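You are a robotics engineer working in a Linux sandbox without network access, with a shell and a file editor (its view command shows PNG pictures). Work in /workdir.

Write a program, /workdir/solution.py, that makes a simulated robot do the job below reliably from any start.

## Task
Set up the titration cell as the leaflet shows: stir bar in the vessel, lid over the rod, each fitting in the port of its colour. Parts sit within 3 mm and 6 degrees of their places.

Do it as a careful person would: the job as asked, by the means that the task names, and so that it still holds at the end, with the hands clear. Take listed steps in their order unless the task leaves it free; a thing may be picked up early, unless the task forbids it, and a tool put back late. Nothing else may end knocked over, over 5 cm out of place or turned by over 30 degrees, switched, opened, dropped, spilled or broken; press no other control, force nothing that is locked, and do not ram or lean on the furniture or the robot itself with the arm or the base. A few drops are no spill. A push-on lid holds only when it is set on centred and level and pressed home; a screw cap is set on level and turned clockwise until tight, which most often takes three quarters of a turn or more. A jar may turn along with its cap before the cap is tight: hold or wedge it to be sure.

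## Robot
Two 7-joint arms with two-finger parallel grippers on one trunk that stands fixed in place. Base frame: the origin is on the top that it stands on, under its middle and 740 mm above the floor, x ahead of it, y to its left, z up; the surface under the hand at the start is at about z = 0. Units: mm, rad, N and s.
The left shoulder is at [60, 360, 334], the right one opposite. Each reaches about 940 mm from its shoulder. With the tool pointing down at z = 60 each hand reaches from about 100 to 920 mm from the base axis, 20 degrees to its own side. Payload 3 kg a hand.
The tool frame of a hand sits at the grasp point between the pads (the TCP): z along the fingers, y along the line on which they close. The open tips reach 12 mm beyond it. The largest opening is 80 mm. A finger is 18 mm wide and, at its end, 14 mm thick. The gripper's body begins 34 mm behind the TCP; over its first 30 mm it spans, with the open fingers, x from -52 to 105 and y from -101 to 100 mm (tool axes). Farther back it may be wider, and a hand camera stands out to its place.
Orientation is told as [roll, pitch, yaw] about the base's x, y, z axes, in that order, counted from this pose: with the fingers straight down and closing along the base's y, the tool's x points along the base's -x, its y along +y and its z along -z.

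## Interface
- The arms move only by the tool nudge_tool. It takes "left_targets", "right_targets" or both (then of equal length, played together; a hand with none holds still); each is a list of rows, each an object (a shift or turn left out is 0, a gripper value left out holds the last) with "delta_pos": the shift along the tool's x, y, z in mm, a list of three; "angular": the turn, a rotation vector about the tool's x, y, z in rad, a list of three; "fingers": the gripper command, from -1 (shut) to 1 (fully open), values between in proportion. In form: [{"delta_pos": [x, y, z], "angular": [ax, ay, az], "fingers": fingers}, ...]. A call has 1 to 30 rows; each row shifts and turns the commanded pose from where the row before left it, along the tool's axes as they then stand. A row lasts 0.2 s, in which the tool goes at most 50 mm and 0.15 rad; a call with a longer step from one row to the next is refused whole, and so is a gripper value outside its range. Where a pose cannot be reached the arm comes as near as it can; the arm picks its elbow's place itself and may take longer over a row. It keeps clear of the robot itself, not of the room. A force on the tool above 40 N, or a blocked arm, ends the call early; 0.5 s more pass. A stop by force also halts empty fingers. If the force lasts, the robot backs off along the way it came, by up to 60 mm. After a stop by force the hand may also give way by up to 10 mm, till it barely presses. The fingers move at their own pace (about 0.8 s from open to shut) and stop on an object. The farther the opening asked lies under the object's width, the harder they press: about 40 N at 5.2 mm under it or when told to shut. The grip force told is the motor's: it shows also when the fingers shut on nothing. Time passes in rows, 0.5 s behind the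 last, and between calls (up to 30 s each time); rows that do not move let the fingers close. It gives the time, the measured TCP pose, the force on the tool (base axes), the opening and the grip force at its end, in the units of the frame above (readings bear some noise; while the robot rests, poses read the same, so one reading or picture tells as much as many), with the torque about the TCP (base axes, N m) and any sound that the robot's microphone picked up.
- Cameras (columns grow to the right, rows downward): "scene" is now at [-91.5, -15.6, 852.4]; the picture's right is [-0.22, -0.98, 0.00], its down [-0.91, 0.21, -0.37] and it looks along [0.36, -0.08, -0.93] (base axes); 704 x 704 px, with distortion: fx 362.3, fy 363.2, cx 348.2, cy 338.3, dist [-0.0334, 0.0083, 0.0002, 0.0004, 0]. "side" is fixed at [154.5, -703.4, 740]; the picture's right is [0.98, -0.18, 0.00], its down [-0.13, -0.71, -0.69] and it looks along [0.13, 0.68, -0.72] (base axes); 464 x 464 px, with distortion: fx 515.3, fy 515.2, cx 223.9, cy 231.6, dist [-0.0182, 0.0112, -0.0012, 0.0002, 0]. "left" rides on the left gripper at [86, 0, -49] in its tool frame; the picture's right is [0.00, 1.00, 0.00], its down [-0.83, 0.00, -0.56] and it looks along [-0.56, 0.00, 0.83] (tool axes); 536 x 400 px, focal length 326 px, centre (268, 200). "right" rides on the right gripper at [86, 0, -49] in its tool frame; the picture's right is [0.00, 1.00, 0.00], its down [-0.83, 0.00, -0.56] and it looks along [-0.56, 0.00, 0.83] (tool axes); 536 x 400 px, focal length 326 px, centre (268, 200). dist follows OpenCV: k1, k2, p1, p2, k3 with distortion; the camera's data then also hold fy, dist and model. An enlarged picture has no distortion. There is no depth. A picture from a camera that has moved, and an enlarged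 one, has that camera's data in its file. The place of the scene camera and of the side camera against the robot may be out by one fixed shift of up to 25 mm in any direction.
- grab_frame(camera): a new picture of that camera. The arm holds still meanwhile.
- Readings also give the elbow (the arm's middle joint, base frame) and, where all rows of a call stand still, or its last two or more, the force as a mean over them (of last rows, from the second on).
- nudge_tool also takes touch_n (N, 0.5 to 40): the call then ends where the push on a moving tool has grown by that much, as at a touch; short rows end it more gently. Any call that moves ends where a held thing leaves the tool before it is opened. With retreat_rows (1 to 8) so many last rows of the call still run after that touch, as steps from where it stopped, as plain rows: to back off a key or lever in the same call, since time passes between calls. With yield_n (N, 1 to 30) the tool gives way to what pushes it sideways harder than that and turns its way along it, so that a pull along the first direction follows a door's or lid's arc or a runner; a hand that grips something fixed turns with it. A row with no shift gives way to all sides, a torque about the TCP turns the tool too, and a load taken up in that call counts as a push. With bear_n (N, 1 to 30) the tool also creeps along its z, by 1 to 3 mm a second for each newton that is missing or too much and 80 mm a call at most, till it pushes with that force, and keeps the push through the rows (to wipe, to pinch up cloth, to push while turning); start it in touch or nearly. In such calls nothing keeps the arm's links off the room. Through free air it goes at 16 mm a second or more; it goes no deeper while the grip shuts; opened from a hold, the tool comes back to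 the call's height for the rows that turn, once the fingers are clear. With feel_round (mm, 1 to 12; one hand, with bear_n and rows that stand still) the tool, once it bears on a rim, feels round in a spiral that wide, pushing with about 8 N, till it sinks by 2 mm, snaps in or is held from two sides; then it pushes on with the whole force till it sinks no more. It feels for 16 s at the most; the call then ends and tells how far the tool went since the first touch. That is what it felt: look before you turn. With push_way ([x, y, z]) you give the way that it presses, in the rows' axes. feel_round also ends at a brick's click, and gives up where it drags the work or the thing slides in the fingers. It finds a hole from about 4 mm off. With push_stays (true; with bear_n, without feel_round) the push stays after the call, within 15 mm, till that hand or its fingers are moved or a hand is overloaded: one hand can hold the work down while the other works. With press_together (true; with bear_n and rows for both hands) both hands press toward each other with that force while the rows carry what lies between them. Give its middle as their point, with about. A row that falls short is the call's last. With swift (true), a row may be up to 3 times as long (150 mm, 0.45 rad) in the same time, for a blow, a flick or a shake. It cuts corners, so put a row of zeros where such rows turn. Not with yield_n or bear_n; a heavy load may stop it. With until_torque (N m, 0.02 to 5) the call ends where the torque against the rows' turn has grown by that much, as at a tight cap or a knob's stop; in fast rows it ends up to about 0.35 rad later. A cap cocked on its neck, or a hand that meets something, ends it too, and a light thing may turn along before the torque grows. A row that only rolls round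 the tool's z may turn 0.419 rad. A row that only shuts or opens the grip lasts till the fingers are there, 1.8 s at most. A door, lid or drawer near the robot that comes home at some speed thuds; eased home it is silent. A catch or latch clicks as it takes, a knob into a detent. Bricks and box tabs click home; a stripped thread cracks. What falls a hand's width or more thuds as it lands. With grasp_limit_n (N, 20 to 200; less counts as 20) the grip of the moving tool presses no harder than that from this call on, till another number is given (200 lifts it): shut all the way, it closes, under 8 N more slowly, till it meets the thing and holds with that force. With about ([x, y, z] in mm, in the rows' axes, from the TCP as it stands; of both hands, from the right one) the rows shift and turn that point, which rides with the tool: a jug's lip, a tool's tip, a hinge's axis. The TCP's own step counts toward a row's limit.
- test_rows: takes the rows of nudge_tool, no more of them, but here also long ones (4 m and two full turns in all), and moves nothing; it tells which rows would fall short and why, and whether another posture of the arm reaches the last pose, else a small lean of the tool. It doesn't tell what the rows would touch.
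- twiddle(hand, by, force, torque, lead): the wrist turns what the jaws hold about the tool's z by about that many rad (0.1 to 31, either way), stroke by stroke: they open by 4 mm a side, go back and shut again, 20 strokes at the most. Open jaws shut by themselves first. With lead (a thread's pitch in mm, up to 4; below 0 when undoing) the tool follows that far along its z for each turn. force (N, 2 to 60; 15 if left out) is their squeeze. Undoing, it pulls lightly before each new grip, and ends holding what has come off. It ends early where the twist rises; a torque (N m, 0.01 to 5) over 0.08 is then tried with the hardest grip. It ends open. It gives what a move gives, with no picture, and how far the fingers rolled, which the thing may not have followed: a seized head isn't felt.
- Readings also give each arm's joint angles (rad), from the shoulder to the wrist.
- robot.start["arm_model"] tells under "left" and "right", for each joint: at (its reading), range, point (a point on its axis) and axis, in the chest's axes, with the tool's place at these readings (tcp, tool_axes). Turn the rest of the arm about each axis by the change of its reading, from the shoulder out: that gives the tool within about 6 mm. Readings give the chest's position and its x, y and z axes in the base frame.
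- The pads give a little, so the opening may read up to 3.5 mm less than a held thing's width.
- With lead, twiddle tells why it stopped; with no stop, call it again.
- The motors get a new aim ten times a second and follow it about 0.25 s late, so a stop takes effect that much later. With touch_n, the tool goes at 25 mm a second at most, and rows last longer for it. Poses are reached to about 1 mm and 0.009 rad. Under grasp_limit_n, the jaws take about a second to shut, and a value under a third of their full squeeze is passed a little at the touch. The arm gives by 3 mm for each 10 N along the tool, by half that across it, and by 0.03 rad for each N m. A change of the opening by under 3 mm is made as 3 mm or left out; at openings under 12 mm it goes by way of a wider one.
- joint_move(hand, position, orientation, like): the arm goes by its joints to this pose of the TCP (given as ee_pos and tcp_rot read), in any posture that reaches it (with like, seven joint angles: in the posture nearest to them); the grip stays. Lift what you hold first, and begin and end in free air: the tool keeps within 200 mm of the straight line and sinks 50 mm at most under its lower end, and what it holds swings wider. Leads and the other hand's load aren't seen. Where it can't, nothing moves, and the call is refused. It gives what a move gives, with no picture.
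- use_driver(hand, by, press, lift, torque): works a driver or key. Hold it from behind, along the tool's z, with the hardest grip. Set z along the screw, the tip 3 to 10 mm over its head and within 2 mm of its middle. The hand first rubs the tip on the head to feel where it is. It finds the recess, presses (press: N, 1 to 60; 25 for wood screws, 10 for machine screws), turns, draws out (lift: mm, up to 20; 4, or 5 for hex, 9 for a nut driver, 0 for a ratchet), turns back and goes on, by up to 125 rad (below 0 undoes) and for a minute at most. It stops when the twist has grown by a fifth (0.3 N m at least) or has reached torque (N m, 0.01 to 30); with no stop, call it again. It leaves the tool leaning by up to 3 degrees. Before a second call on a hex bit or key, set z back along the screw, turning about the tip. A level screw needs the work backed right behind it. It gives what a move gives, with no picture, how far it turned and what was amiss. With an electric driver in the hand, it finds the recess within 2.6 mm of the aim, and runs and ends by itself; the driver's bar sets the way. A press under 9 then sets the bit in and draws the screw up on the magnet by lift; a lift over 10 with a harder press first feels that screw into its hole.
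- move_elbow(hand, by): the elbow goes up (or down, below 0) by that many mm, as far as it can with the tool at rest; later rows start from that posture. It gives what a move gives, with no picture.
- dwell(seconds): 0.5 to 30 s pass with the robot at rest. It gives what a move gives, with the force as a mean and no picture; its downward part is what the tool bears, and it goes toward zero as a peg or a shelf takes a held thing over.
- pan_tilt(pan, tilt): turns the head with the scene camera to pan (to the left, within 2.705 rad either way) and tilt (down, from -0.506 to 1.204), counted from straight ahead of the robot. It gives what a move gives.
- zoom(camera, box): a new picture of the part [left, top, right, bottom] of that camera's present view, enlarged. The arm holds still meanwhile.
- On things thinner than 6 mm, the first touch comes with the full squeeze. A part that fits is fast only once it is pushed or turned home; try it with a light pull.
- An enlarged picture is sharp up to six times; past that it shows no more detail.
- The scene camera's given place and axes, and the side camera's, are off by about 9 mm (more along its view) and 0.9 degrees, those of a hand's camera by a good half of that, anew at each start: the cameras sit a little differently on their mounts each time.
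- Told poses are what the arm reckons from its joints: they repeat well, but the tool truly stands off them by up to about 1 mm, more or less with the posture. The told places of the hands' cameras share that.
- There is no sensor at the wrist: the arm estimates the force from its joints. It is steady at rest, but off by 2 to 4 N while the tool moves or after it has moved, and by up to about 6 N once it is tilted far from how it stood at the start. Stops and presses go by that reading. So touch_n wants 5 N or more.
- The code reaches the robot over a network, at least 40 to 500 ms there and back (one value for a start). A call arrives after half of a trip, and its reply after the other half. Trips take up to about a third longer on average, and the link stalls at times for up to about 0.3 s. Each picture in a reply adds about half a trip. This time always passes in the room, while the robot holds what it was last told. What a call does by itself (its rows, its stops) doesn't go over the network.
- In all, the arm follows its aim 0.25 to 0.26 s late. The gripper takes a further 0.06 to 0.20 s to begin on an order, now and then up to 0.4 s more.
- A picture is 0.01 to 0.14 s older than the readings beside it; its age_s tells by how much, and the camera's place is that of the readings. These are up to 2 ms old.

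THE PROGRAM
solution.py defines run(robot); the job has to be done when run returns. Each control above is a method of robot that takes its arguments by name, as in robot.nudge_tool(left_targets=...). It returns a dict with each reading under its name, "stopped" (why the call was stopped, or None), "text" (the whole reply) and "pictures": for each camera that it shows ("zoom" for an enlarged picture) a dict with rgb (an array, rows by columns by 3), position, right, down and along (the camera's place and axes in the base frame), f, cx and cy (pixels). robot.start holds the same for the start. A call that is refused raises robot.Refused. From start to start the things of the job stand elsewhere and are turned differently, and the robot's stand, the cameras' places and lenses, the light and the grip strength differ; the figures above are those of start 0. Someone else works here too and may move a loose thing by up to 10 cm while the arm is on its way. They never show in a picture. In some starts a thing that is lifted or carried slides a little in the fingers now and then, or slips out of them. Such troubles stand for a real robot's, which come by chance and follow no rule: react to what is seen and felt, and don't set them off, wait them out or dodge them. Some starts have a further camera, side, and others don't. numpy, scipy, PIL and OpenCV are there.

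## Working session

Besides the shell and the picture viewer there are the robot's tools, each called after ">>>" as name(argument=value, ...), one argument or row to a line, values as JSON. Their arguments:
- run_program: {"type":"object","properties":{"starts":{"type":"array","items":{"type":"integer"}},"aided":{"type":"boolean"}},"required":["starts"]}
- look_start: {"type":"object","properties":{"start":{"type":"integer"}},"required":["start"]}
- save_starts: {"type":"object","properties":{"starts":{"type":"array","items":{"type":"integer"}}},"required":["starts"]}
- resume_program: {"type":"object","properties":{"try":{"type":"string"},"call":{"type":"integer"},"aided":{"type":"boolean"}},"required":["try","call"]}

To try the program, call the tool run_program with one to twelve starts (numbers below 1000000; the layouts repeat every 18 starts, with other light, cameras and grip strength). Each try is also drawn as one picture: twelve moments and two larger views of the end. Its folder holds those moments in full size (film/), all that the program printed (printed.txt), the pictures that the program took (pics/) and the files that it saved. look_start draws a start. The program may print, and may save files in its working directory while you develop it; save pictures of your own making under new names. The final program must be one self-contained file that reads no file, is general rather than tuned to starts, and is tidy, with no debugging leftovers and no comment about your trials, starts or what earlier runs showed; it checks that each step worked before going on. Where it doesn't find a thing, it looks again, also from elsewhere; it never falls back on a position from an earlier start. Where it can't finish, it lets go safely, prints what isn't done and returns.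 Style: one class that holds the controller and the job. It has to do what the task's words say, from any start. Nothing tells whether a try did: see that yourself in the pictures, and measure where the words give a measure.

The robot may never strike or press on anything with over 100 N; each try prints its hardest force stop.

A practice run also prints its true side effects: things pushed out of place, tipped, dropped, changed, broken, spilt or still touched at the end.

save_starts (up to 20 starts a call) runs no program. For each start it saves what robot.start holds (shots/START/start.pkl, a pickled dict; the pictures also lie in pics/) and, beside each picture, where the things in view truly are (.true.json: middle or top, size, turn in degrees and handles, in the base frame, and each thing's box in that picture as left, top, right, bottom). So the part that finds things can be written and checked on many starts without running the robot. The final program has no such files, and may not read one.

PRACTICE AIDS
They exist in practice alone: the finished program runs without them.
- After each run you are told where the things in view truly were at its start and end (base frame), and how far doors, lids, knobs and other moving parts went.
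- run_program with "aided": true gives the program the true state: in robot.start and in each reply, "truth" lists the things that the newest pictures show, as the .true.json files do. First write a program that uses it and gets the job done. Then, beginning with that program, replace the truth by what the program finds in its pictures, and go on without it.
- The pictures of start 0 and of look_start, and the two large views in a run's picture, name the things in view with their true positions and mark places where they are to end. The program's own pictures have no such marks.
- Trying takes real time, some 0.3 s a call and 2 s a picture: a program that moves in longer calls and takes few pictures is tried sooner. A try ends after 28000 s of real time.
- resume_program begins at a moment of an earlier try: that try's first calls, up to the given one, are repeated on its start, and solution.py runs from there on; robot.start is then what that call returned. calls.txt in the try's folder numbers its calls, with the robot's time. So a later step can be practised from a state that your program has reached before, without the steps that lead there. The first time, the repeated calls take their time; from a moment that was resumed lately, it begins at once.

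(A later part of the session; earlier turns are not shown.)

>>> run_program(
  starts=[165,166,167,168],
  aided=true,
)

```text
start 165: the program ran to its end; ended at 709 s after 375 calls; force stops 0; side effects: none; picture: runs/032_start165/film.png
truly, at the start (base frame, mm): cell stand middle [400.0, -61.0, 70.0], turned -156.0 degrees; titration vessel middle [416.0, 239.0, 43.0], turned 66.0 degrees; long stir bar middle [195.0, 210.0, 5.0], turned 20.0 degrees; cell lid middle [190.0, 405.0, 19.0], turned 175.0 degrees; electrode sleeve middle [170.0, 42.0, 98.0], turned -87.0 degrees; glass electrode middle [179.0, -117.0, 79.0], turned -87.0 degrees; dosing tip middle [174.0, -37.0, 81.0], turned -87.0 degrees; temperature probe middle [176.0, -77.0, 83.0], turned -87.0 degrees; drying tube middle [181.0, -157.0, 117.0], turned -87.0 degrees; port stopper middle [172.0, 3.0, 107.0], turned -87.0 degrees; leaflet middle [618.0, 78.0, 133.0], turned -92.0 degrees; keeper disc middle [418.0, -425.0, 12.0], turned -90.0 degrees; slotted carrier middle [273.0, -425.0, 18.0], turned -90.0 degrees; leaflet middle [622.0, -590.0, 133.0], turned -90.0 degrees
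truly, at the end (base frame, mm): cell stand middle [400.0, -61.0, 70.0], turned -156.0 degrees; titration vessel middle [395.0, -50.0, 67.0], turned -138.0 degrees; long stir bar middle [396.0, -50.0, 33.0], turned 24.0 degrees; cell lid middle [401.0, -63.0, 121.0], turned -156.0 degrees; electrode sleeve middle [405.0, -72.0, 121.0], turned -36.0 degrees; glass electrode middle [179.0, -117.0, 79.0], turned -87.0 degrees; dosing tip middle [174.0, -37.0, 81.0], turned -87.0 degrees; temperature probe middle [377.0, -66.0, 107.0], turned 50.0 degrees; drying tube middle [181.0, -157.0, 117.0], turned -87.0 degrees; port stopper middle [373.0, -37.0, 131.0], turned 167.0 degrees; fitting holder middle [175.0, -57.0, 49.0], turned -87.0 degrees; leaflet middle [618.0, 78.0, 133.0], turned -92.0 degrees; keeper disc middle [418.0, -425.0, 12.0], turned -90.0 degrees
vess:3 stir:2 lid:2 slee:1 stop:4 temp:4
The cell is set up.
t 709.5 calls 375 pics 99 cpu 180

start 166: the program ran to its end; ended at 1024 s after 472 calls; force stops 0; side effects: none; picture: runs/032_start166/film.png
truly, at the start (base frame, mm): cell stand middle [408.0, 224.0, 70.0], turned 58.0 degrees; titration vessel middle [166.0, 515.0, 43.0], turned 152.0 degrees; long stir bar middle [158.0, 675.0, 5.0], turned -1.0 degrees; cell lid middle [324.0, 493.0, 19.0], turned -138.0 degrees; electrode sleeve middle [236.0, 327.0, 98.0], turned -91.0 degrees; glass electrode middle [233.0, 167.0, 79.0], turned -91.0 degrees; dosing tip middle [234.0, 247.0, 81.0], turned -91.0 degrees; temperature probe middle [233.0, 207.0, 83.0], turned -91.0 degrees; drying tube middle [232.0, 127.0, 117.0], turned -91.0 degrees; port stopper middle [235.0, 287.0, 107.0], turned -91.0 degrees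; leaflet middle [619.0, 394.0, 133.0], turned -91.0 degrees; fitting holder middle [234.0, 227.0, 49.0], turned -91.0 degrees; keeper disc middle [418.0, -125.0, 12.0], turned -90.0 degrees
truly, at the end (base frame, mm): cell stand middle [408.0, 224.0, 70.0], turned 58.0 degrees; titration vessel middle [419.0, 216.0, 67.0], turned -8.0 degrees; long stir bar middle [420.0, 216.0, 33.0], turned 55.0 degrees; cell lid middle [406.0, 224.0, 121.0], turned 57.0 degrees; electrode sleeve middle [398.0, 229.0, 121.0], turned 102.0 degrees; glass electrode middle [233.0, 167.0, 79.0], turned -91.0 degrees; dosing tip middle [234.0, 247.0, 81.0], turned -91.0 degrees; temperature probe middle [256.0, 138.0, 15.0], turned -7.0 degrees; drying tube middle [231.0, 128.0, 117.0], turned -90.0 degrees; port stopper middle [444.0, 217.0, 131.0], turned 20.0 degrees; fitting holder middle [234.0, 227.0, 49.0], turned -91.0 degrees
vess:4 stir:3 lid:2 slee:1 stop:4 temp:FAIL
The cell is set up.
t 1023.4 calls 472 pics 140 cpu 356

start 167: the program ran to its end; ended at 922 s after 459 calls; force stops 0; side effects: none; picture: runs/032_start167/film.png
truly, at the start (base frame, mm): cell stand middle [409.0, -1.0, 70.0], turned 48.0 degrees; titration vessel middle [381.0, 205.0, 43.0], turned 90.0 degrees; long stir bar middle [306.0, 193.0, 5.0], turned 22.0 degrees; cell lid middle [182.0, 179.0, 19.0], turned -117.0 degrees; electrode sleeve middle [172.0, -52.0, 98.0], turned -98.0 degrees; glass electrode middle [151.0, -210.0, 79.0], turned -98.0 degrees; dosing tip middle [161.0, -131.0, 81.0], turned -98.0 degrees; temperature probe middle [156.0, -171.0, 83.0], turned -98.0 degrees; drying tube middle [145.0, -250.0, 117.0], turned -98.0 degrees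; port stopper middle [167.0, -91.0, 107.0], turned -98.0 degrees; leaflet middle [622.0, -50.0, 133.0], turned -90.0 degrees; keeper disc middle [418.0, -525.0, 12.0], turned -90.0 degrees; leaflet middle [622.0, -690.0, 133.0], turned -90.0 degrees
truly, at the end (base frame, mm): cell stand middle [409.0, -1.0, 70.0], turned 48.0 degrees; titration vessel middle [419.0, -9.0, 67.0], turned 131.0 degrees; long stir bar middle [419.0, -9.0, 33.0], turned -132.0 degrees; cell lid middle [407.0, 1.0, 121.0], turned 48.0 degrees; electrode sleeve middle [400.0, 7.0, 121.0], turned 138.0 degrees; glass electrode middle [151.0, -210.0, 79.0], turned -98.0 degrees; dosing tip middle [161.0, -131.0, 81.0], turned -98.0 degrees; temperature probe middle [429.0, 13.0, 107.0], turned 134.0 degrees; drying tube middle [145.0, -250.0, 117.0], turned -98.0 degrees; port stopper middle [443.0, -12.0, 131.0], turned -169.0 degrees; leaflet middle [622.0, -50.0, 133.0], turned -90.0 degrees; fitting holder middle [159.0, -151.0, 49.0], turned -98.0 degrees
vess:7 stir:2 lid:2 slee:1 stop:4 temp:4
The cell is set up.
t 922.4 calls 459 pics 125 cpu 214

start 168: the program ran to its end; ended at 477 s after 199 calls; force stops 0; side effects: cell glass is still touched; picture: runs/032_start168/film.png
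truly, at the start (base frame, mm): cell stand middle [315.0, 126.0, 70.0], turned -126.0 degrees; titration vessel middle [459.0, 354.0, 43.0], turned 89.0 degrees; long stir bar middle [162.0, 136.0, 5.0], turned 172.0 degrees; cell lid middle [265.0, 440.0, 19.0], turned -164.0 degrees; electrode sleeve middle [256.0, -7.0, 98.0], turned -88.0 degrees; glass electrode middle [261.0, -167.0, 79.0], turned -88.0 degrees; dosing tip middle [259.0, -87.0, 81.0], turned -88.0 degrees; temperature probe middle [260.0, -127.0, 83.0], turned -88.0 degrees; drying tube middle [263.0, -207.0, 117.0], turned -88.0 degrees; port stopper middle [257.0, -47.0, 107.0], turned -88.0 degrees; leaflet middle [582.0, -35.0, 133.0], turned -95.0 degrees; keeper disc middle [418.0, -425.0, 12.0], turned -90.0 degrees; leaflet middle [622.0, -590.0, 133.0], turned -90.0 degrees
truly, at the end (base frame, mm): cell stand middle [315.0, 126.0, 70.0], turned -126.0 degrees; titration vessel middle [294.0, 104.0, 153.0], turned -120.0 degrees; long stir bar middle [162.0, 136.0, 5.0], turned 172.0 degrees; cell lid middle [265.0, 440.0, 19.0], turned -164.0 degrees; electrode sleeve middle [256.0, -7.0, 98.0], turned -88.0 degrees; glass electrode middle [261.0, -167.0, 79.0], turned -88.0 degrees; dosing tip middle [259.0, -87.0, 81.0], turned -88.0 degrees; temperature probe middle [260.0, -127.0, 83.0], turned -88.0 degrees; drying tube middle [263.0, -207.0, 117.0], turned -88.0 degrees; port stopper middle [257.0, -47.0, 107.0], turned -88.0 degrees; fitting holder middle [259.0, -107.0, 49.0], turned -88.0 degrees; leaflet middle [582.0, -35.0, 133.0], turned -95.0 degrees
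vess:FAIL
The cell is set up.
t 476.9 calls 199 pics 40 cpu 285
```

```bash
cd /workdir && for d in runs/032_*; do echo == $d; grep -v '^bar\|^calib\|^search\|no arm could' $d/rig.txt | sed 's/temperature probe/probe/g' | cut -c1-110 | awk '!/is not where it was/' | head -24; done
```

```text
== runs/032_start165
vessel: LET GO 64
shoved vessel  [415. 239.   0.] > [290.  77.   0.]  refused 0 76
shoved stir bar  [195. 211.   5.] > [247. 207.   5.]  refused 0 109
shoved lid  [191. 419.   0.] > [200. 481.   0.]  refused 0 142
stopper: LET GO 220
shoved stopper  [172.   2.  98.] > [405. 144.   7.] lies refused 0 239
plan H 0.30 z25 c10 w26
probe: LET GO 304
shoved probe  [176. -78.  98.] > [337. 287.   7.] lies refused 0 324
plan H 0.60 z32 c15 w26
== runs/032_start166
vessel: the vessel slipped out of the fingers 64
vessel: LET GO 79
shoved vessel  [169. 514.   0.] > [341.  55.   0.]  refused 0 93
shoved stir bar  [158. 675.   5.] > [172. 632.   5.]  refused 0 123
shoved lid  [314. 504.   0.] > [254. 509.   0.]  refused 0 177
stopper: LET GO 242
shoved stopper  [236. 287.  98.] > [459.  56.   7.] lies refused 0 262
plan H 0.30 z25 c13 w26
probe: LET GO 331
shoved probe  [234. 207.  98.] > [397.  73.   7.] lies refused 0 349
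plan R 0.00 z27 c18 w29
plan S 0.30 z30 c6 w26
slid probe True [-12.7  -0.    3.9] [0. 0. 0.] call 380
lower probe 8 False call 394
probe: the probe does not go down into its place 395
shoved probe lies [259. 154.  16.] > [259. 154.  16.] lies refused 1 436
shoved probe lies [259. 154.  16.] > [259. 154.  16.] lies refused 1 442
shoved probe lies [259. 154.  16.] > [260. 153.  16.] lies refused 1 448
shoved probe lies [260. 153.  16.] > [259. 154.  16.] lies refused 0 454
shoved probe lies [259. 154.  16.] > [259. 154.  16.] lies refused 0 460
shoved probe lies [259. 154.  16.] > [259. 154.  16.] lies refused 0 466
shoved probe lies [259. 154.  16.] > [259. 153.  16.] lies refused 0 472
== runs/032_start167
vessel: LET GO 66
shoved vessel  [381. 206.   0.] > [257.  46.  35.] lies refused 0 91
plan R -0.25 z14 c57 w80
plan H 0.60 z72 c16 w80
vessel: the vessel slipped out of the fingers 157
shoved stir bar  [308. 193.   5.] > [362. 201.   5.]  refused 0 187
shoved lid  [169. 185.   0.] > [182. 127.   0.]  refused 0 228
stopper: LET GO 293
shoved stopper  [167. -92.  98.] > [369. 270.   8.] lies refused 0 319
plan H 0.30 z25 c6 w26
slid stopper True [-4.4 -0.   1.4] [0. 0. 0.] call 338
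probe: LET GO 387
shoved probe  [ 157. -170.   98.] > [426. 173.   7.] lies refused 0 408
plan H 0.30 z30 c11 w26
slid probe False [4.2 0.2 7.2] [  0. -28.  -0.] call 418
== runs/032_start168
vessel: LET GO 68
shoved vessel  [458. 354.   0.] > [416. 280.  35.] lies refused 0 88
plan R 0.25 z70 c31 w80
plan S 0.30 z70 c28 w80
vessel: the left arm was stopped on its way 145
vessel: the left arm cannot set the vessel down 145
vessel: the left arm was stopped on its way 199
vessel: the left arm cannot set the vessel down 199
vessel: the left arm cannot set the vessel down 199
vessel: the left arm cannot set the vessel down 199
vessel: the left arm cannot set the vessel down 199
vessel: the left arm cannot set the vessel down 199
vessel: the left arm cannot set the vessel down 199
```

```bash
cd /workdir; ls; ls dev src; wc -l src/*; cat src/e_job.py
```

```text
dev
final_v1.py
final_v2.py
pics
runs
shots
solution.py
src
src_bak1
src_bak2
src_bak3
src_bak4
src_bak5
start0
v
dev:
L.py
S.py
a.txt
aa1.py
aa2.pkl
aa2.py
aa3.py
ab1.py
ab2.py
ab3.py
ac1.py
ac2.py
ad1.py
ad2.pkl
ad2.py
ad3.py
ad4.py
ad5.py
ad6.py
ad7.py
ad8.py
ad9.py
ae1.py
ae2.py
ae3.py
ae4.py
ae5.py
ae6.py
aided.py
b.txt
base.py
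bound.pkl
build.py
core.py
dims.json
dims_a.json
dims_b.json
drop.py
e1.py
e2.py
e3.py
e4.py
e5.py
e6.py
e7.py
e_job_old.py
ed.py
fall.py
fall2.py
fall3.py
fall4.py
g1.pkl
g1.py
g2.py
geo.py
k1.py
k2.py
k3.py
kin.py
log.py
m1.py
mod.py
mont.py
mounts.pkl
mounts_old.pkl
names.py
o1.py
ov.py
p1.py
p2.py
p3.py
p4.py
p5.py
p6.py
pall.sh
poke.py
r1.py
r2.py
r3.py
s1.py
s1_0.pkl
s1_1.pkl
s1r.py
s2.py
s3.py
s3_0.pkl
s3_1.pkl
s3r.py
s4.py
s5.py
s6.py
s6_0.pkl
s6_1.pkl
s6r.py
seek.py
st.py
st2.py
t1.py
ta.txt
tb.txt
tr.py
tune.py
tw.py
u1.py
u2.py
u3.py
u4.py
u4a.txt
u4b.txt
u5.py
u6.py
u7.py
u8.py
u9.py
v1.py
v2.py
v3.py
w1.py
w2.py
w3.py
w4.py
w5.py
w6.py
watch.py
x1.py
x1_0.pkl
x1_1.pkl
x1r.py
x2.py
x3.py
y1.py
y2.py
y3.py
y4.py
y5.py
y6.py
y7.py
z1.py
z2.py
z3.py
z4.py
z5.py
z6.py

src:
a_head.py
b_motion.py
c_plan.py
d_see.py
e_job.py
  299 src/a_head.py
  332 src/b_motion.py
  175 src/c_plan.py
  347 src/d_see.py
  481 src/e_job.py
 1634 total

    # ---------------------------------------------------------------- finding things

    def look_at(self, point, distance, tilts=(0.0, 0.25)):
        """A view of the point by an empty hand, or None if none gets there."""
        for way in self.viewpoints([hand for hand in HANDS if not self.load[hand]], point, distance, tilts)[:3]:
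            with contextlib.suppress(Setback):
                self.reach(way.hand, way.q)
                return self.look(way.hand)
        return None

    def sweep(self, near):
        """Yields views of the table from above, beginning near a point; then three times more from other places."""
        corners = [(170, -180), (60, -290), *self.random.uniform((50, -560), (300, -260), (2, 2))]
        for (back, right), (distance, tilts) in zip(corners, ((480, (0.5, 0.25)), (340, (0.25, 0.0))) * 2):
            points = [np.array([x, y, 0.0]) for x in np.arange(back, self.walls[0] - 200, 250)
                      for y in np.arange(right, self.walls[1] - 40, 300)]
            for point in sorted(points, key=lambda point: np.linalg.norm(point - near)):
                view = self.look_at(point, distance, tilts)
                if view:
                    yield view

    def all_round(self, hand, point):
        """Up to five postures from which the camera sees the point, as unlike each other as can be."""
        near, far = self.viewpoints([hand], point, 220), self.viewpoints([hand], point, 300, (0.3,))
        ways = []
        for pool in (near, far, near, far, near):
            if pool:
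                best = np.argmax([min((np.linalg.norm(way.pose.R - other.pose.R) for other in ways), default=0)
                                  - 0.15 * way.cost for way in pool])
                ways.append(pool.pop(best))
        return sorted(ways, key=lambda way: way.q[6])

    def views_from(self, ways):
        views = []
        for way in ways:
            with contextlib.suppress(Setback):
                self.reach(way.hand, way.q)
                views.append(self.look(way.hand))
        return views

    def find_fallen(self, name, view):
        """Whether this view shows a handled part that has fallen on the table, as close views then bear out. It
        counts as lying flat unless they show clearly that one end rests on something."""
        guess = name in self.handled and name in FALLEN_PROBES and self.glimpse_fallen(name, view)
        if not guess:
            return False
        middle = chain(guess, upright(0, 0, np.mean(extent(name)))).p
        views = [view] + self.views_from(max((self.all_round(hand, middle) for hand in HANDS), key=len))
        flat, propped = (self.fit(views, self.members(name, guess), guess, slack, (20, 14, 10, 6, 3, 3))
                         for slack in ((10, 10, 0.3, 0.005, 0.005, 0.2), (10, 10, 10, 0.2, 0.2, 0.2)))
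        support, pose = propped if propped.support > flat.support + 0.1 else flat
        if support < 0.5 or lies(pose) != lies(guess):
            return False
        self.note(name, pose)
        self.loose.add(name)
        return True

    def search(self, name):
        """Looks for a thing where it was last, then all over the table."""
        last = self.whereabouts(name)
        near = last.p if last else np.array([250.0, 100, 0])
        views = itertools.chain([self.look_at(near, 330)], self.sweep(near))
        if not any(view and (self.sight(name, view) or self.find_fallen(name, view)) for view in views):
            self.missed.append(name)
            raise Setback(f"the {name} is nowhere to be seen")

    def take_stock(self, names):
        for name in names:
            for pose in self.matches(name, self.overviews)[:1]:
                self.note(name, pose)

    def survey(self):
        """Maps the room, finds the things of the job and calibrates the hands' cameras on one of them."""
        self.park()
        room = [self.look(hand) for hand in HANDS]
        self.map_room(room)
        self.overviews = list(itertools.islice(self.sweep(np.array([200.0, 0, 0])), 8))
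        self.take_stock(THINGS)
        for name in THINGS:
            if name not in self.at:
                self.search(name)
        anchor = next((name for name in ("stand", "holder", "lid") * 2 if self.calibrate(name)), None)
        if not anchor:
            raise Setback("the cameras cannot be calibrated")
        self.map_room(room)
        self.take_stock(name for name in THINGS if name != anchor)

    def calibrate(self, name):
        """Finds how the cameras sit on their mounts and how the arms differ, from views all round a thing."""
        ways = {hand: self.all_round(hand, raised(self.at[name], SHAPES[name][0].top - 12).p) for hand in HANDS}
        if min(map(len, ways.values())) < 4:
            return False
        places = []
        for hand in HANDS:
            views, mount = self.views_from(ways[hand]), self.mount[hand]
            if len(views) < 3:
                return False
            support, pose = self.fit(views, self.members(name, self.at[name]), self.at[name],
                                     (10, 10, 0.3, 0.001, 0.001, 0.1), (24, 16, 10, 6, 3, 2),
                                     mount_slack=(6, 6, 8, 0.01, 0.01, 0.01))
            if support < 0.85:
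                self.mount[hand] = mount
                self.search(name)
                return False
            self.note(name, pose)
            places.append(self.at[name])
        if apart(*places) < 6:
            self.at[name] = places[0]
            self.offset["right"] = places[0].p - places[1].p
            self.aim["right"] = Pose(self.aim["right"].p + self.offset["right"], self.aim["right"].R)
        return True

    # ---------------------------------------------------------------- handling

    def come_above(self, way):
        try:
            self.reach(way.hand, way.above)
        except Setback:
            self.refused.append((way.hand, way.pose))
            raise

    def close_in(self, way, hover, target):
        """Comes down to `hover` above a working pose, which `target` finds anew in a view before and after.
        Returns that pose, or None if it is no longer about where it was planned."""
        self.come_above(way)
        pose = way.pose
        for last in (False, True):
            view = self.look(way.hand)
            if last or self.shows(view, way.pose.p):
                pose = target(view)
            if pose is None or apart(pose, way.pose) > 7 or np.linalg.norm(pose.R - way.pose.R) > 0.25:
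                self.withdraw(way)
                return None
            if not self.slide(way.hand, raised(pose, hover), 5 if last else 25):
                self.give_up(way, f"the {way.hand} hand cannot come down")
            self.check_grip(way.hand)
        return pose

    def withdraw(self, way):
        """Lifts the tool straight up to the height from which the approach began."""
        height = self.tool_at(way.hand, way.above).p[2] - self.aim[way.hand].p[2]
        if height > 3:
            self.slide(way.hand, raised(self.aim[way.hand], height), 15)
        self.check_grip(way.hand)

    def give_up(self, way, reason):
        self.refused.append((way.hand, way.pose))
        self.withdraw(way)
        raise Setback(reason)

    def shove(self, name):
        """Pushes a part that lies hemmed in on the table toward the open, and looks where it has got to."""
        shove = self.shove_plan(name)
        if shove:
            way, end = shove
            self.set_fingers(way.hand, 0)
            self.come_above(way)
            self.handled.add(name)
            if not (self.slide(way.hand, raised(way.pose, 60)) and self.slide(way.hand, way.pose, 5, touch_n=TOUCH)
                    and self.slide(way.hand, end, 4, touch_n=TOUCH)):
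                self.refused.append((way.hand, way.pose))
            self.withdraw(way)
        self.search(name)

    def take(self, name):
        """Grips the part and lifts it. Returns the hand, and the free spot to bring it to if there is need."""
        plan = self.plan(name)
        if not plan:
            self.shove(name)
            raise Setback(f"no arm could take the {name}")
        _, way, grasp, wide, spot = plan
        hand, relative = way.hand, chain(inverse(self.whereabouts(name)), way.pose)
        self.set_fingers(hand, wide)
        seen = []

        def target(view):
            seen.append(self.sight(name, view))
            return chain(self.whereabouts(name), relative) if seen[-1] else None

        pose = self.close_in(way, 60, target)
        if pose is None:
            if not seen[-1]:
                self.refused.append((hand, way.pose))
                self.search(name)
            raise Setback(f"the {name} is not where it was")
        if not self.slide(hand, pose, 5, touch_n=TOUCH):
            self.give_up(way, f"the fingers cannot come down beside the {name}")
        self.handled.add(name)
        if abs(self.set_fingers(hand, 0) - self.opening(name, grasp)) > 3.5:
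            self.set_fingers(hand, wide)
            self.withdraw(way)
            raise Setback(f"the grip on the {name} failed")
        self.load[hand] = Load(name, inverse(grasp))
        if self.lean.pop(name, None):
            self.slide(hand, chain(self.slot(name), grasp), 1, touch_n=TOUCH)
        self.withdraw(way)
        self.check_load(hand, self.look(hand))
        return hand, spot

    def lower(self, hand, pose, allowance, seek):
        """Lowers the tool by touch. Tells whether it met something within the allowance of the pose. With `seek`
        it feels round for the opening where the part meets a rim."""
        for _ in range(4):
            before = self.aim[hand].p
            if self.slide(hand, Pose(np.r_[before[:2], pose.p[2] - 10], pose.R), 4, touch_n=TOUCH):
                return False
            self.check_grip(hand)
            if self.measured(hand).p[2] - pose.p[2] < allowance:
                return True
            if seek:
                self.reading = self.robot.nudge_tool(**{hand + "_targets": [{}] * 3}, bear_n=10, feel_round=3,
                                                     push_way=(pose.R.T @ -UP).tolist())
                self.aim[hand] = Pose(self.measured(hand).p, pose.R)
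            elif before[2] - self.measured(hand).p[2] < 0.7:
                break
        return False

    def put(self, hand, goals, base=None):
        """Sets the held part down at the handiest of the goals and lets go. Goals on a `base` follow that thing
        if it is seen to stand a little differently. A fitting in its port draws the lid back to the middle of its
        play. Returns a view from just above the part."""
        name, part = self.load[hand].name, PARTS[self.load[hand].name]
        grasp = inverse(self.load[hand].pose)
        ways = self.ways_down(hand, name, grasp, goals, {})
        if not ways:
            raise Setback(f"the {hand} arm cannot set the {name} down")
        way, views, seen = ways[0], [], []
        relative = chain(inverse(self.at.get(base, upright(0, 0))), chain(way.pose, inverse(grasp)))

        def goal():
            return chain(self.at.get(base, upright(0, 0)), relative)

        def target(view):
            self.check_load(hand, view)
            views.append(view)
            seen.append(base is None or blind(way.pose) or self.sight(base, view) or base in self.vouched)
            return chain(goal(), inverse(self.load[hand].pose)) if seen[-1] else None

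        if base and blind(way.pose):
            self.search(base)
        pose = self.close_in(way, part.depth + 12, target)
        self.vouched.clear()
        if pose is None:
            if not seen[-1]:
                self.search(base)
                self.vouched.add(base)
            raise Setback(f"the place for the {name} is not where it was")
        dropped = name == "stir bar" and base
        if dropped:
            down = self.slide(hand, pose, 4, touch_n=TOUCH)
        else:
            allowance = 20 if not base else 5 if name == "lid" else 8.5
            down = self.lower(hand, pose, allowance, base and self.load[hand].firm)
        if not down:
            self.give_up(way, f"the {name} does not go down into its place")
        if base == "stand" and name in FITTINGS:
            centred = pose.p[:2] - self.drift(name, views[-1])
            self.slide(hand, Pose(np.r_[centred, self.aim[hand].p[2]], pose.R), 1, touch_n=TOUCH)
        self.set_fingers(hand, self.opening(name, grasp, 6 if dropped else 9))
        self.slide(hand, raised(self.aim[hand], 60), 10)
        view = self.look(hand)
        if self.set_fingers(hand, 0) > 3:
            self.give_up(way, f"the {name} came up again with the open fingers")
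        self.load[hand] = None
        self.loose = self.loose - {name} if base else self.loose | {name}
        self.at[name] = goal()
        self.withdraw(way)
        return view

    def holding(self):
        return next((hand for hand in HANDS if self.load[hand]), None)

    def set_aside(self, hand, on_table=False):
        """Puts the held part back into the holder or on the table, so that it can be taken afresh."""
        name = self.load[hand].name
        if name in FITTINGS and on_table:
            self.put(hand, [chain(place, rest) for spot in self.free_spots(70)[:3] for place in self.turned(spot, 12)
                            for rest in (fallen(name), resting(name))])
        else:
            self.put(hand, self.homes(name), "holder" if name in FITTINGS else None)

    def fetch(self, name):
        """Takes the part. Returns the hand, or None if the part had to be set down again to be taken afresh."""
        hand, spot = self.take(name)
        if spot:
            self.put(hand, [spot], "holder" if name in FITTINGS and not lies(spot) else None)
        elif name in FITTINGS and not self.load[hand].firm:
            print(f"{name}: it slid in the fingers")
            self.set_aside(hand)
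        return self.holding()

    # ---------------------------------------------------------------- the stir bar

    def peer(self):
        """Looks straight down into the vessel. Returns the stir bar's pose in the frame of its seat, or None."""
        floor, ways = self.seat("stir bar").p, []
        hands = [self.holding()] if self.holding() else HANDS
        for hand, tilt, yaw in itertools.product(hands, (0.3, 0.45), np.arange(12) * np.pi / 6):
            R = rz(yaw) @ ry(tilt) @ DOWN
            tips = self.tip_balls(self.reading[hand + "_opening"], self.load[hand])
            ways.append(self.approach(hand, Pose(floor + 300 * UP - R @ LENS, R), tips))
        ways = sorted(filter(None, ways), key=lambda way: way.cost + np.abs(way.q - self.joints(way.hand)).sum())
        for way in ways[:9:4]:
            with contextlib.suppress(Setback):
                self.reach(way.hand, way.q)
                view = self.look(way.hand)
                self.sight("stand", view)
                middle = np.clip(self.pixels(view, self.seat("stir bar").p), 48, [487, 351]).round()
                bar = self.bar_on_floor(self.look(way.hand, np.r_[middle - 48, middle + 48].tolist()))
                if bar:
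                    return bar
        return None

    @staticmethod
    def bar_error(bar):
        """The stir bar's shift along and across itself, and its turn as a way at its radius of gyration."""
        return np.r_[bar.p[:2] @ bar.R[:2, :2], GYRATION * ((yaw_of(bar) + np.pi / 2) % np.pi - np.pi / 2)]

    def bar_misfit(self, bar):
        error = self.bar_error(bar)
        return max(np.hypot(*error[:2]) / SHIFT, abs(error[2]) / GYRATION / TURN)

    def best_push(self, bar):
        """The push that brings the stir bar nearest to its seat, or None. A push's effect tells how far the place
        of touch moves with each part of the bar's error. Slanting pushes on its ends are short, as the tip slips."""
        pushes = []
        for k in range(16):
            local, slanting = rz(k * np.pi / 8)[:2, 0], k % 4 > 0
            for along in range(-10, 11, 5) if k % 8 == 4 else [-10.5 * np.sign(local[0])]:
                effect, way = np.r_[local, local[1] * along / GYRATION], bar.R[:2, :2] @ local
                need, touch = -self.bar_error(bar) @ effect, bar.p[:2] + along * bar.R[:2, 0] - 6.9 * way
                if need > 0 and np.linalg.norm(touch) < 31.8:
                    length, start = min(need, 4 if slanting else 10), touch - 4 * way
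                    gain = (need ** 2 - (need - length) ** 2) / (effect @ effect) / (1 + slanting)
                    pushes.append(Push(gain, start * min(1, 31 / np.linalg.norm(start)), touch + length * way,
                                       way, length, effect))
        return max(pushes, key=lambda push: push.gain, default=None)

    def stroke(self, hand, start, end):
        """Lowers the held probe into the vessel and moves its tip over the floor between two points. It leans so
        that its plug keeps off the glass. Tells whether the tip came down beside the stir bar, not on it."""
        seat, grasp = self.seat("stir bar"), inverse(self.load[hand].pose)
        ways = self.ways_down(hand, POKER, grasp, self.turned(raised(seat, PARTS[POKER].depth - 3)), {})
        if not ways:
            raise Setback("the probe cannot reach into the vessel")
        way = ways[0]

        def tool(point, height):
            offset = seat.R @ [*point, 0]
            leaning = turn(np.cross(offset, UP) / 200) @ way.pose.R @ grasp.R.T
            tip = Pose(seat.p + offset + (height - 5) * UP, leaning)
            return chain(chain(tip, upright(0, 0, PARTS[POKER].depth)), grasp)

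        self.come_above(way)
        entry = 0.7 * start
        if not (self.slide(hand, tool(entry, 100)) and self.slide(hand, tool(entry, 25), 15, touch_n=TOUCH)):
            self.give_up(way, "the probe does not go into the vessel")
        self.slide(hand, tool(start, 14), 5, touch_n=TOUCH)
        self.slide(hand, tool(start, -3), 2, touch_n=6)
        height = max(self.measured(hand).p[2] - tool(start, 0).p[2], -2) + 2
        back = start
        if height < 9.5:
            back = end + 2 * (start - end) / np.linalg.norm(start - end)
            self.slide(hand, tool(start, height), 2)
            self.slide(hand, tool(end, height), 1.5, touch_n=TOUCH)
            self.slide(hand, tool(back, height), 2)
        self.slide(hand, tool(back, 20), 5)
        self.slide(hand, tool(0.7 * back, 100), 15)
        self.withdraw(way)
        return height < 9.5

    def centre_bar(self):
        """If the stir bar has landed askew, pushes it into place with the tip of the probe."""
        bias, bar = np.zeros(2), self.bar
        for _ in range(16):
            push = bar and self.bar_misfit(bar) > (0.6 if self.holding() else 0.75) and self.best_push(bar)
            if not push:
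                break
            try:
                hand = self.holding() or self.fetch(POKER)
                if not hand:
                    continue
                pushed = self.stroke(hand, push.start - bias, push.end - bias)
                before, bar = bar, self.peer()
                if bar:
                    moved = self.bar_error(chain(inverse(before), bar)) @ push.effect
                    bias = np.clip(bias + push.way * (0.5 * (moved - push.length) if pushed else 2), -3, 3)
            except Setback as setback:
                print(f"stir bar: {setback}")
        if not bar:
            self.doubts["stir bar"] = "was put in the vessel, but is not seen there"
        elif self.bar_misfit(bar) > 1:
            self.doubts["stir bar"] = "lies in the vessel, but not in its place"

    # ---------------------------------------------------------------- the job

    def misfit(self, name, view):
        """How far a part that was let go is seen from its seat, in units of what is allowed, or None if unseen."""
        slack = (1, 1, 4, 0.02, 0.02, 0) if name in FITTINGS else (3, 3, 3, 0.03, 0.03, 0.05 * (name == "lid"))
        support, pose = self.fit([view], {name: upright(0, 0)}, self.seat(name), slack, (12, 8, 5, 3, 3))
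        if support < 0.45:
            return None
        error = chain(inverse(self.seat(name)), pose)
        self.at[name] = pose
        return max(np.linalg.norm(error.p * [1, 1, 0.7]) / SHIFT, np.linalg.norm(turn_of(error.R)) / TURN)

    def confirm(self, name, view):
        """Checks a part in its seat, if need be from elsewhere, and takes it off the list if it is amiss."""
        if name == "stir bar":
            self.bar = self.peer()
            misfit = 0 if self.bar else None
        else:
            if name != "lid":
                self.sight("stand", view)
            misfit = self.misfit(name, view)
            for distance, tilt in ((190, 0.0), (240, 0.4)):
                if misfit is None or misfit > 1:
                    view = self.look_at(raised(self.seat(name), PARTS[name].top / 2).p, distance, (tilt, 0.25))
                    misfit = view and self.misfit(name, view)
        if misfit is not None and misfit <= 1:
            return
        self.done.remove(name)
        if misfit is None:
            try:
                self.search(name)
            except Setback:
                self.doubts[name] = "was put in its place, but is not seen there"
                self.done.append(name)
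                return
        elif name in FITTINGS:
            self.loose.add(name)
        raise Setback(f"the {name} does not sit in its place")

    def install(self, name, afresh):
        """One attempt to bring a part to its seat."""
        hand = self.holding()
        if hand and (afresh or self.load[hand].name != name):
            self.set_aside(hand)
        hand = self.holding() or self.fetch(name)
        if not hand:
            return
        view = self.put(hand, self.goals(name, inverse(self.load[hand].pose)), "stand")
        self.done.append(name)
        self.confirm(name, view)

    def park(self):
        for hand in HANDS:
            self.travel(hand, PARKED)

    def assemble(self):
        self.survey()
        for name in PARTS:
            for attempt in range(16):
                if attempt % 4 == 0:
                    self.refused.clear()
                try:
                    self.install(name, attempt % 2 == 0)
                except Setback as setback:
                    print(f"{name}: {setback}")
                if name in self.done or self.missed.count(name) > 1:
                    break
            if name not in self.done:
                raise Setback(f"giving up on the {name}")
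            if name == "stir bar":
                self.centre_bar()

    def run(self):
        try:
            self.assemble()
        except (Setback, self.robot.Refused) as failure:
            print(failure)
        for on_table in (False, False, True, True):
            with contextlib.suppress(Setback, self.robot.Refused):
                if self.holding():
                    self.refused.clear()
                    self.set_aside(self.holding(), on_table)
        with contextlib.suppress(Setback, self.robot.Refused):
            self.park()
        self.doubts.update({name: "is not in place" for name in PARTS if name not in self.done})
        print("\n".join(f"The {name} {doubt}." for name, doubt in self.doubts.items()) or "The cell is set up.")
```

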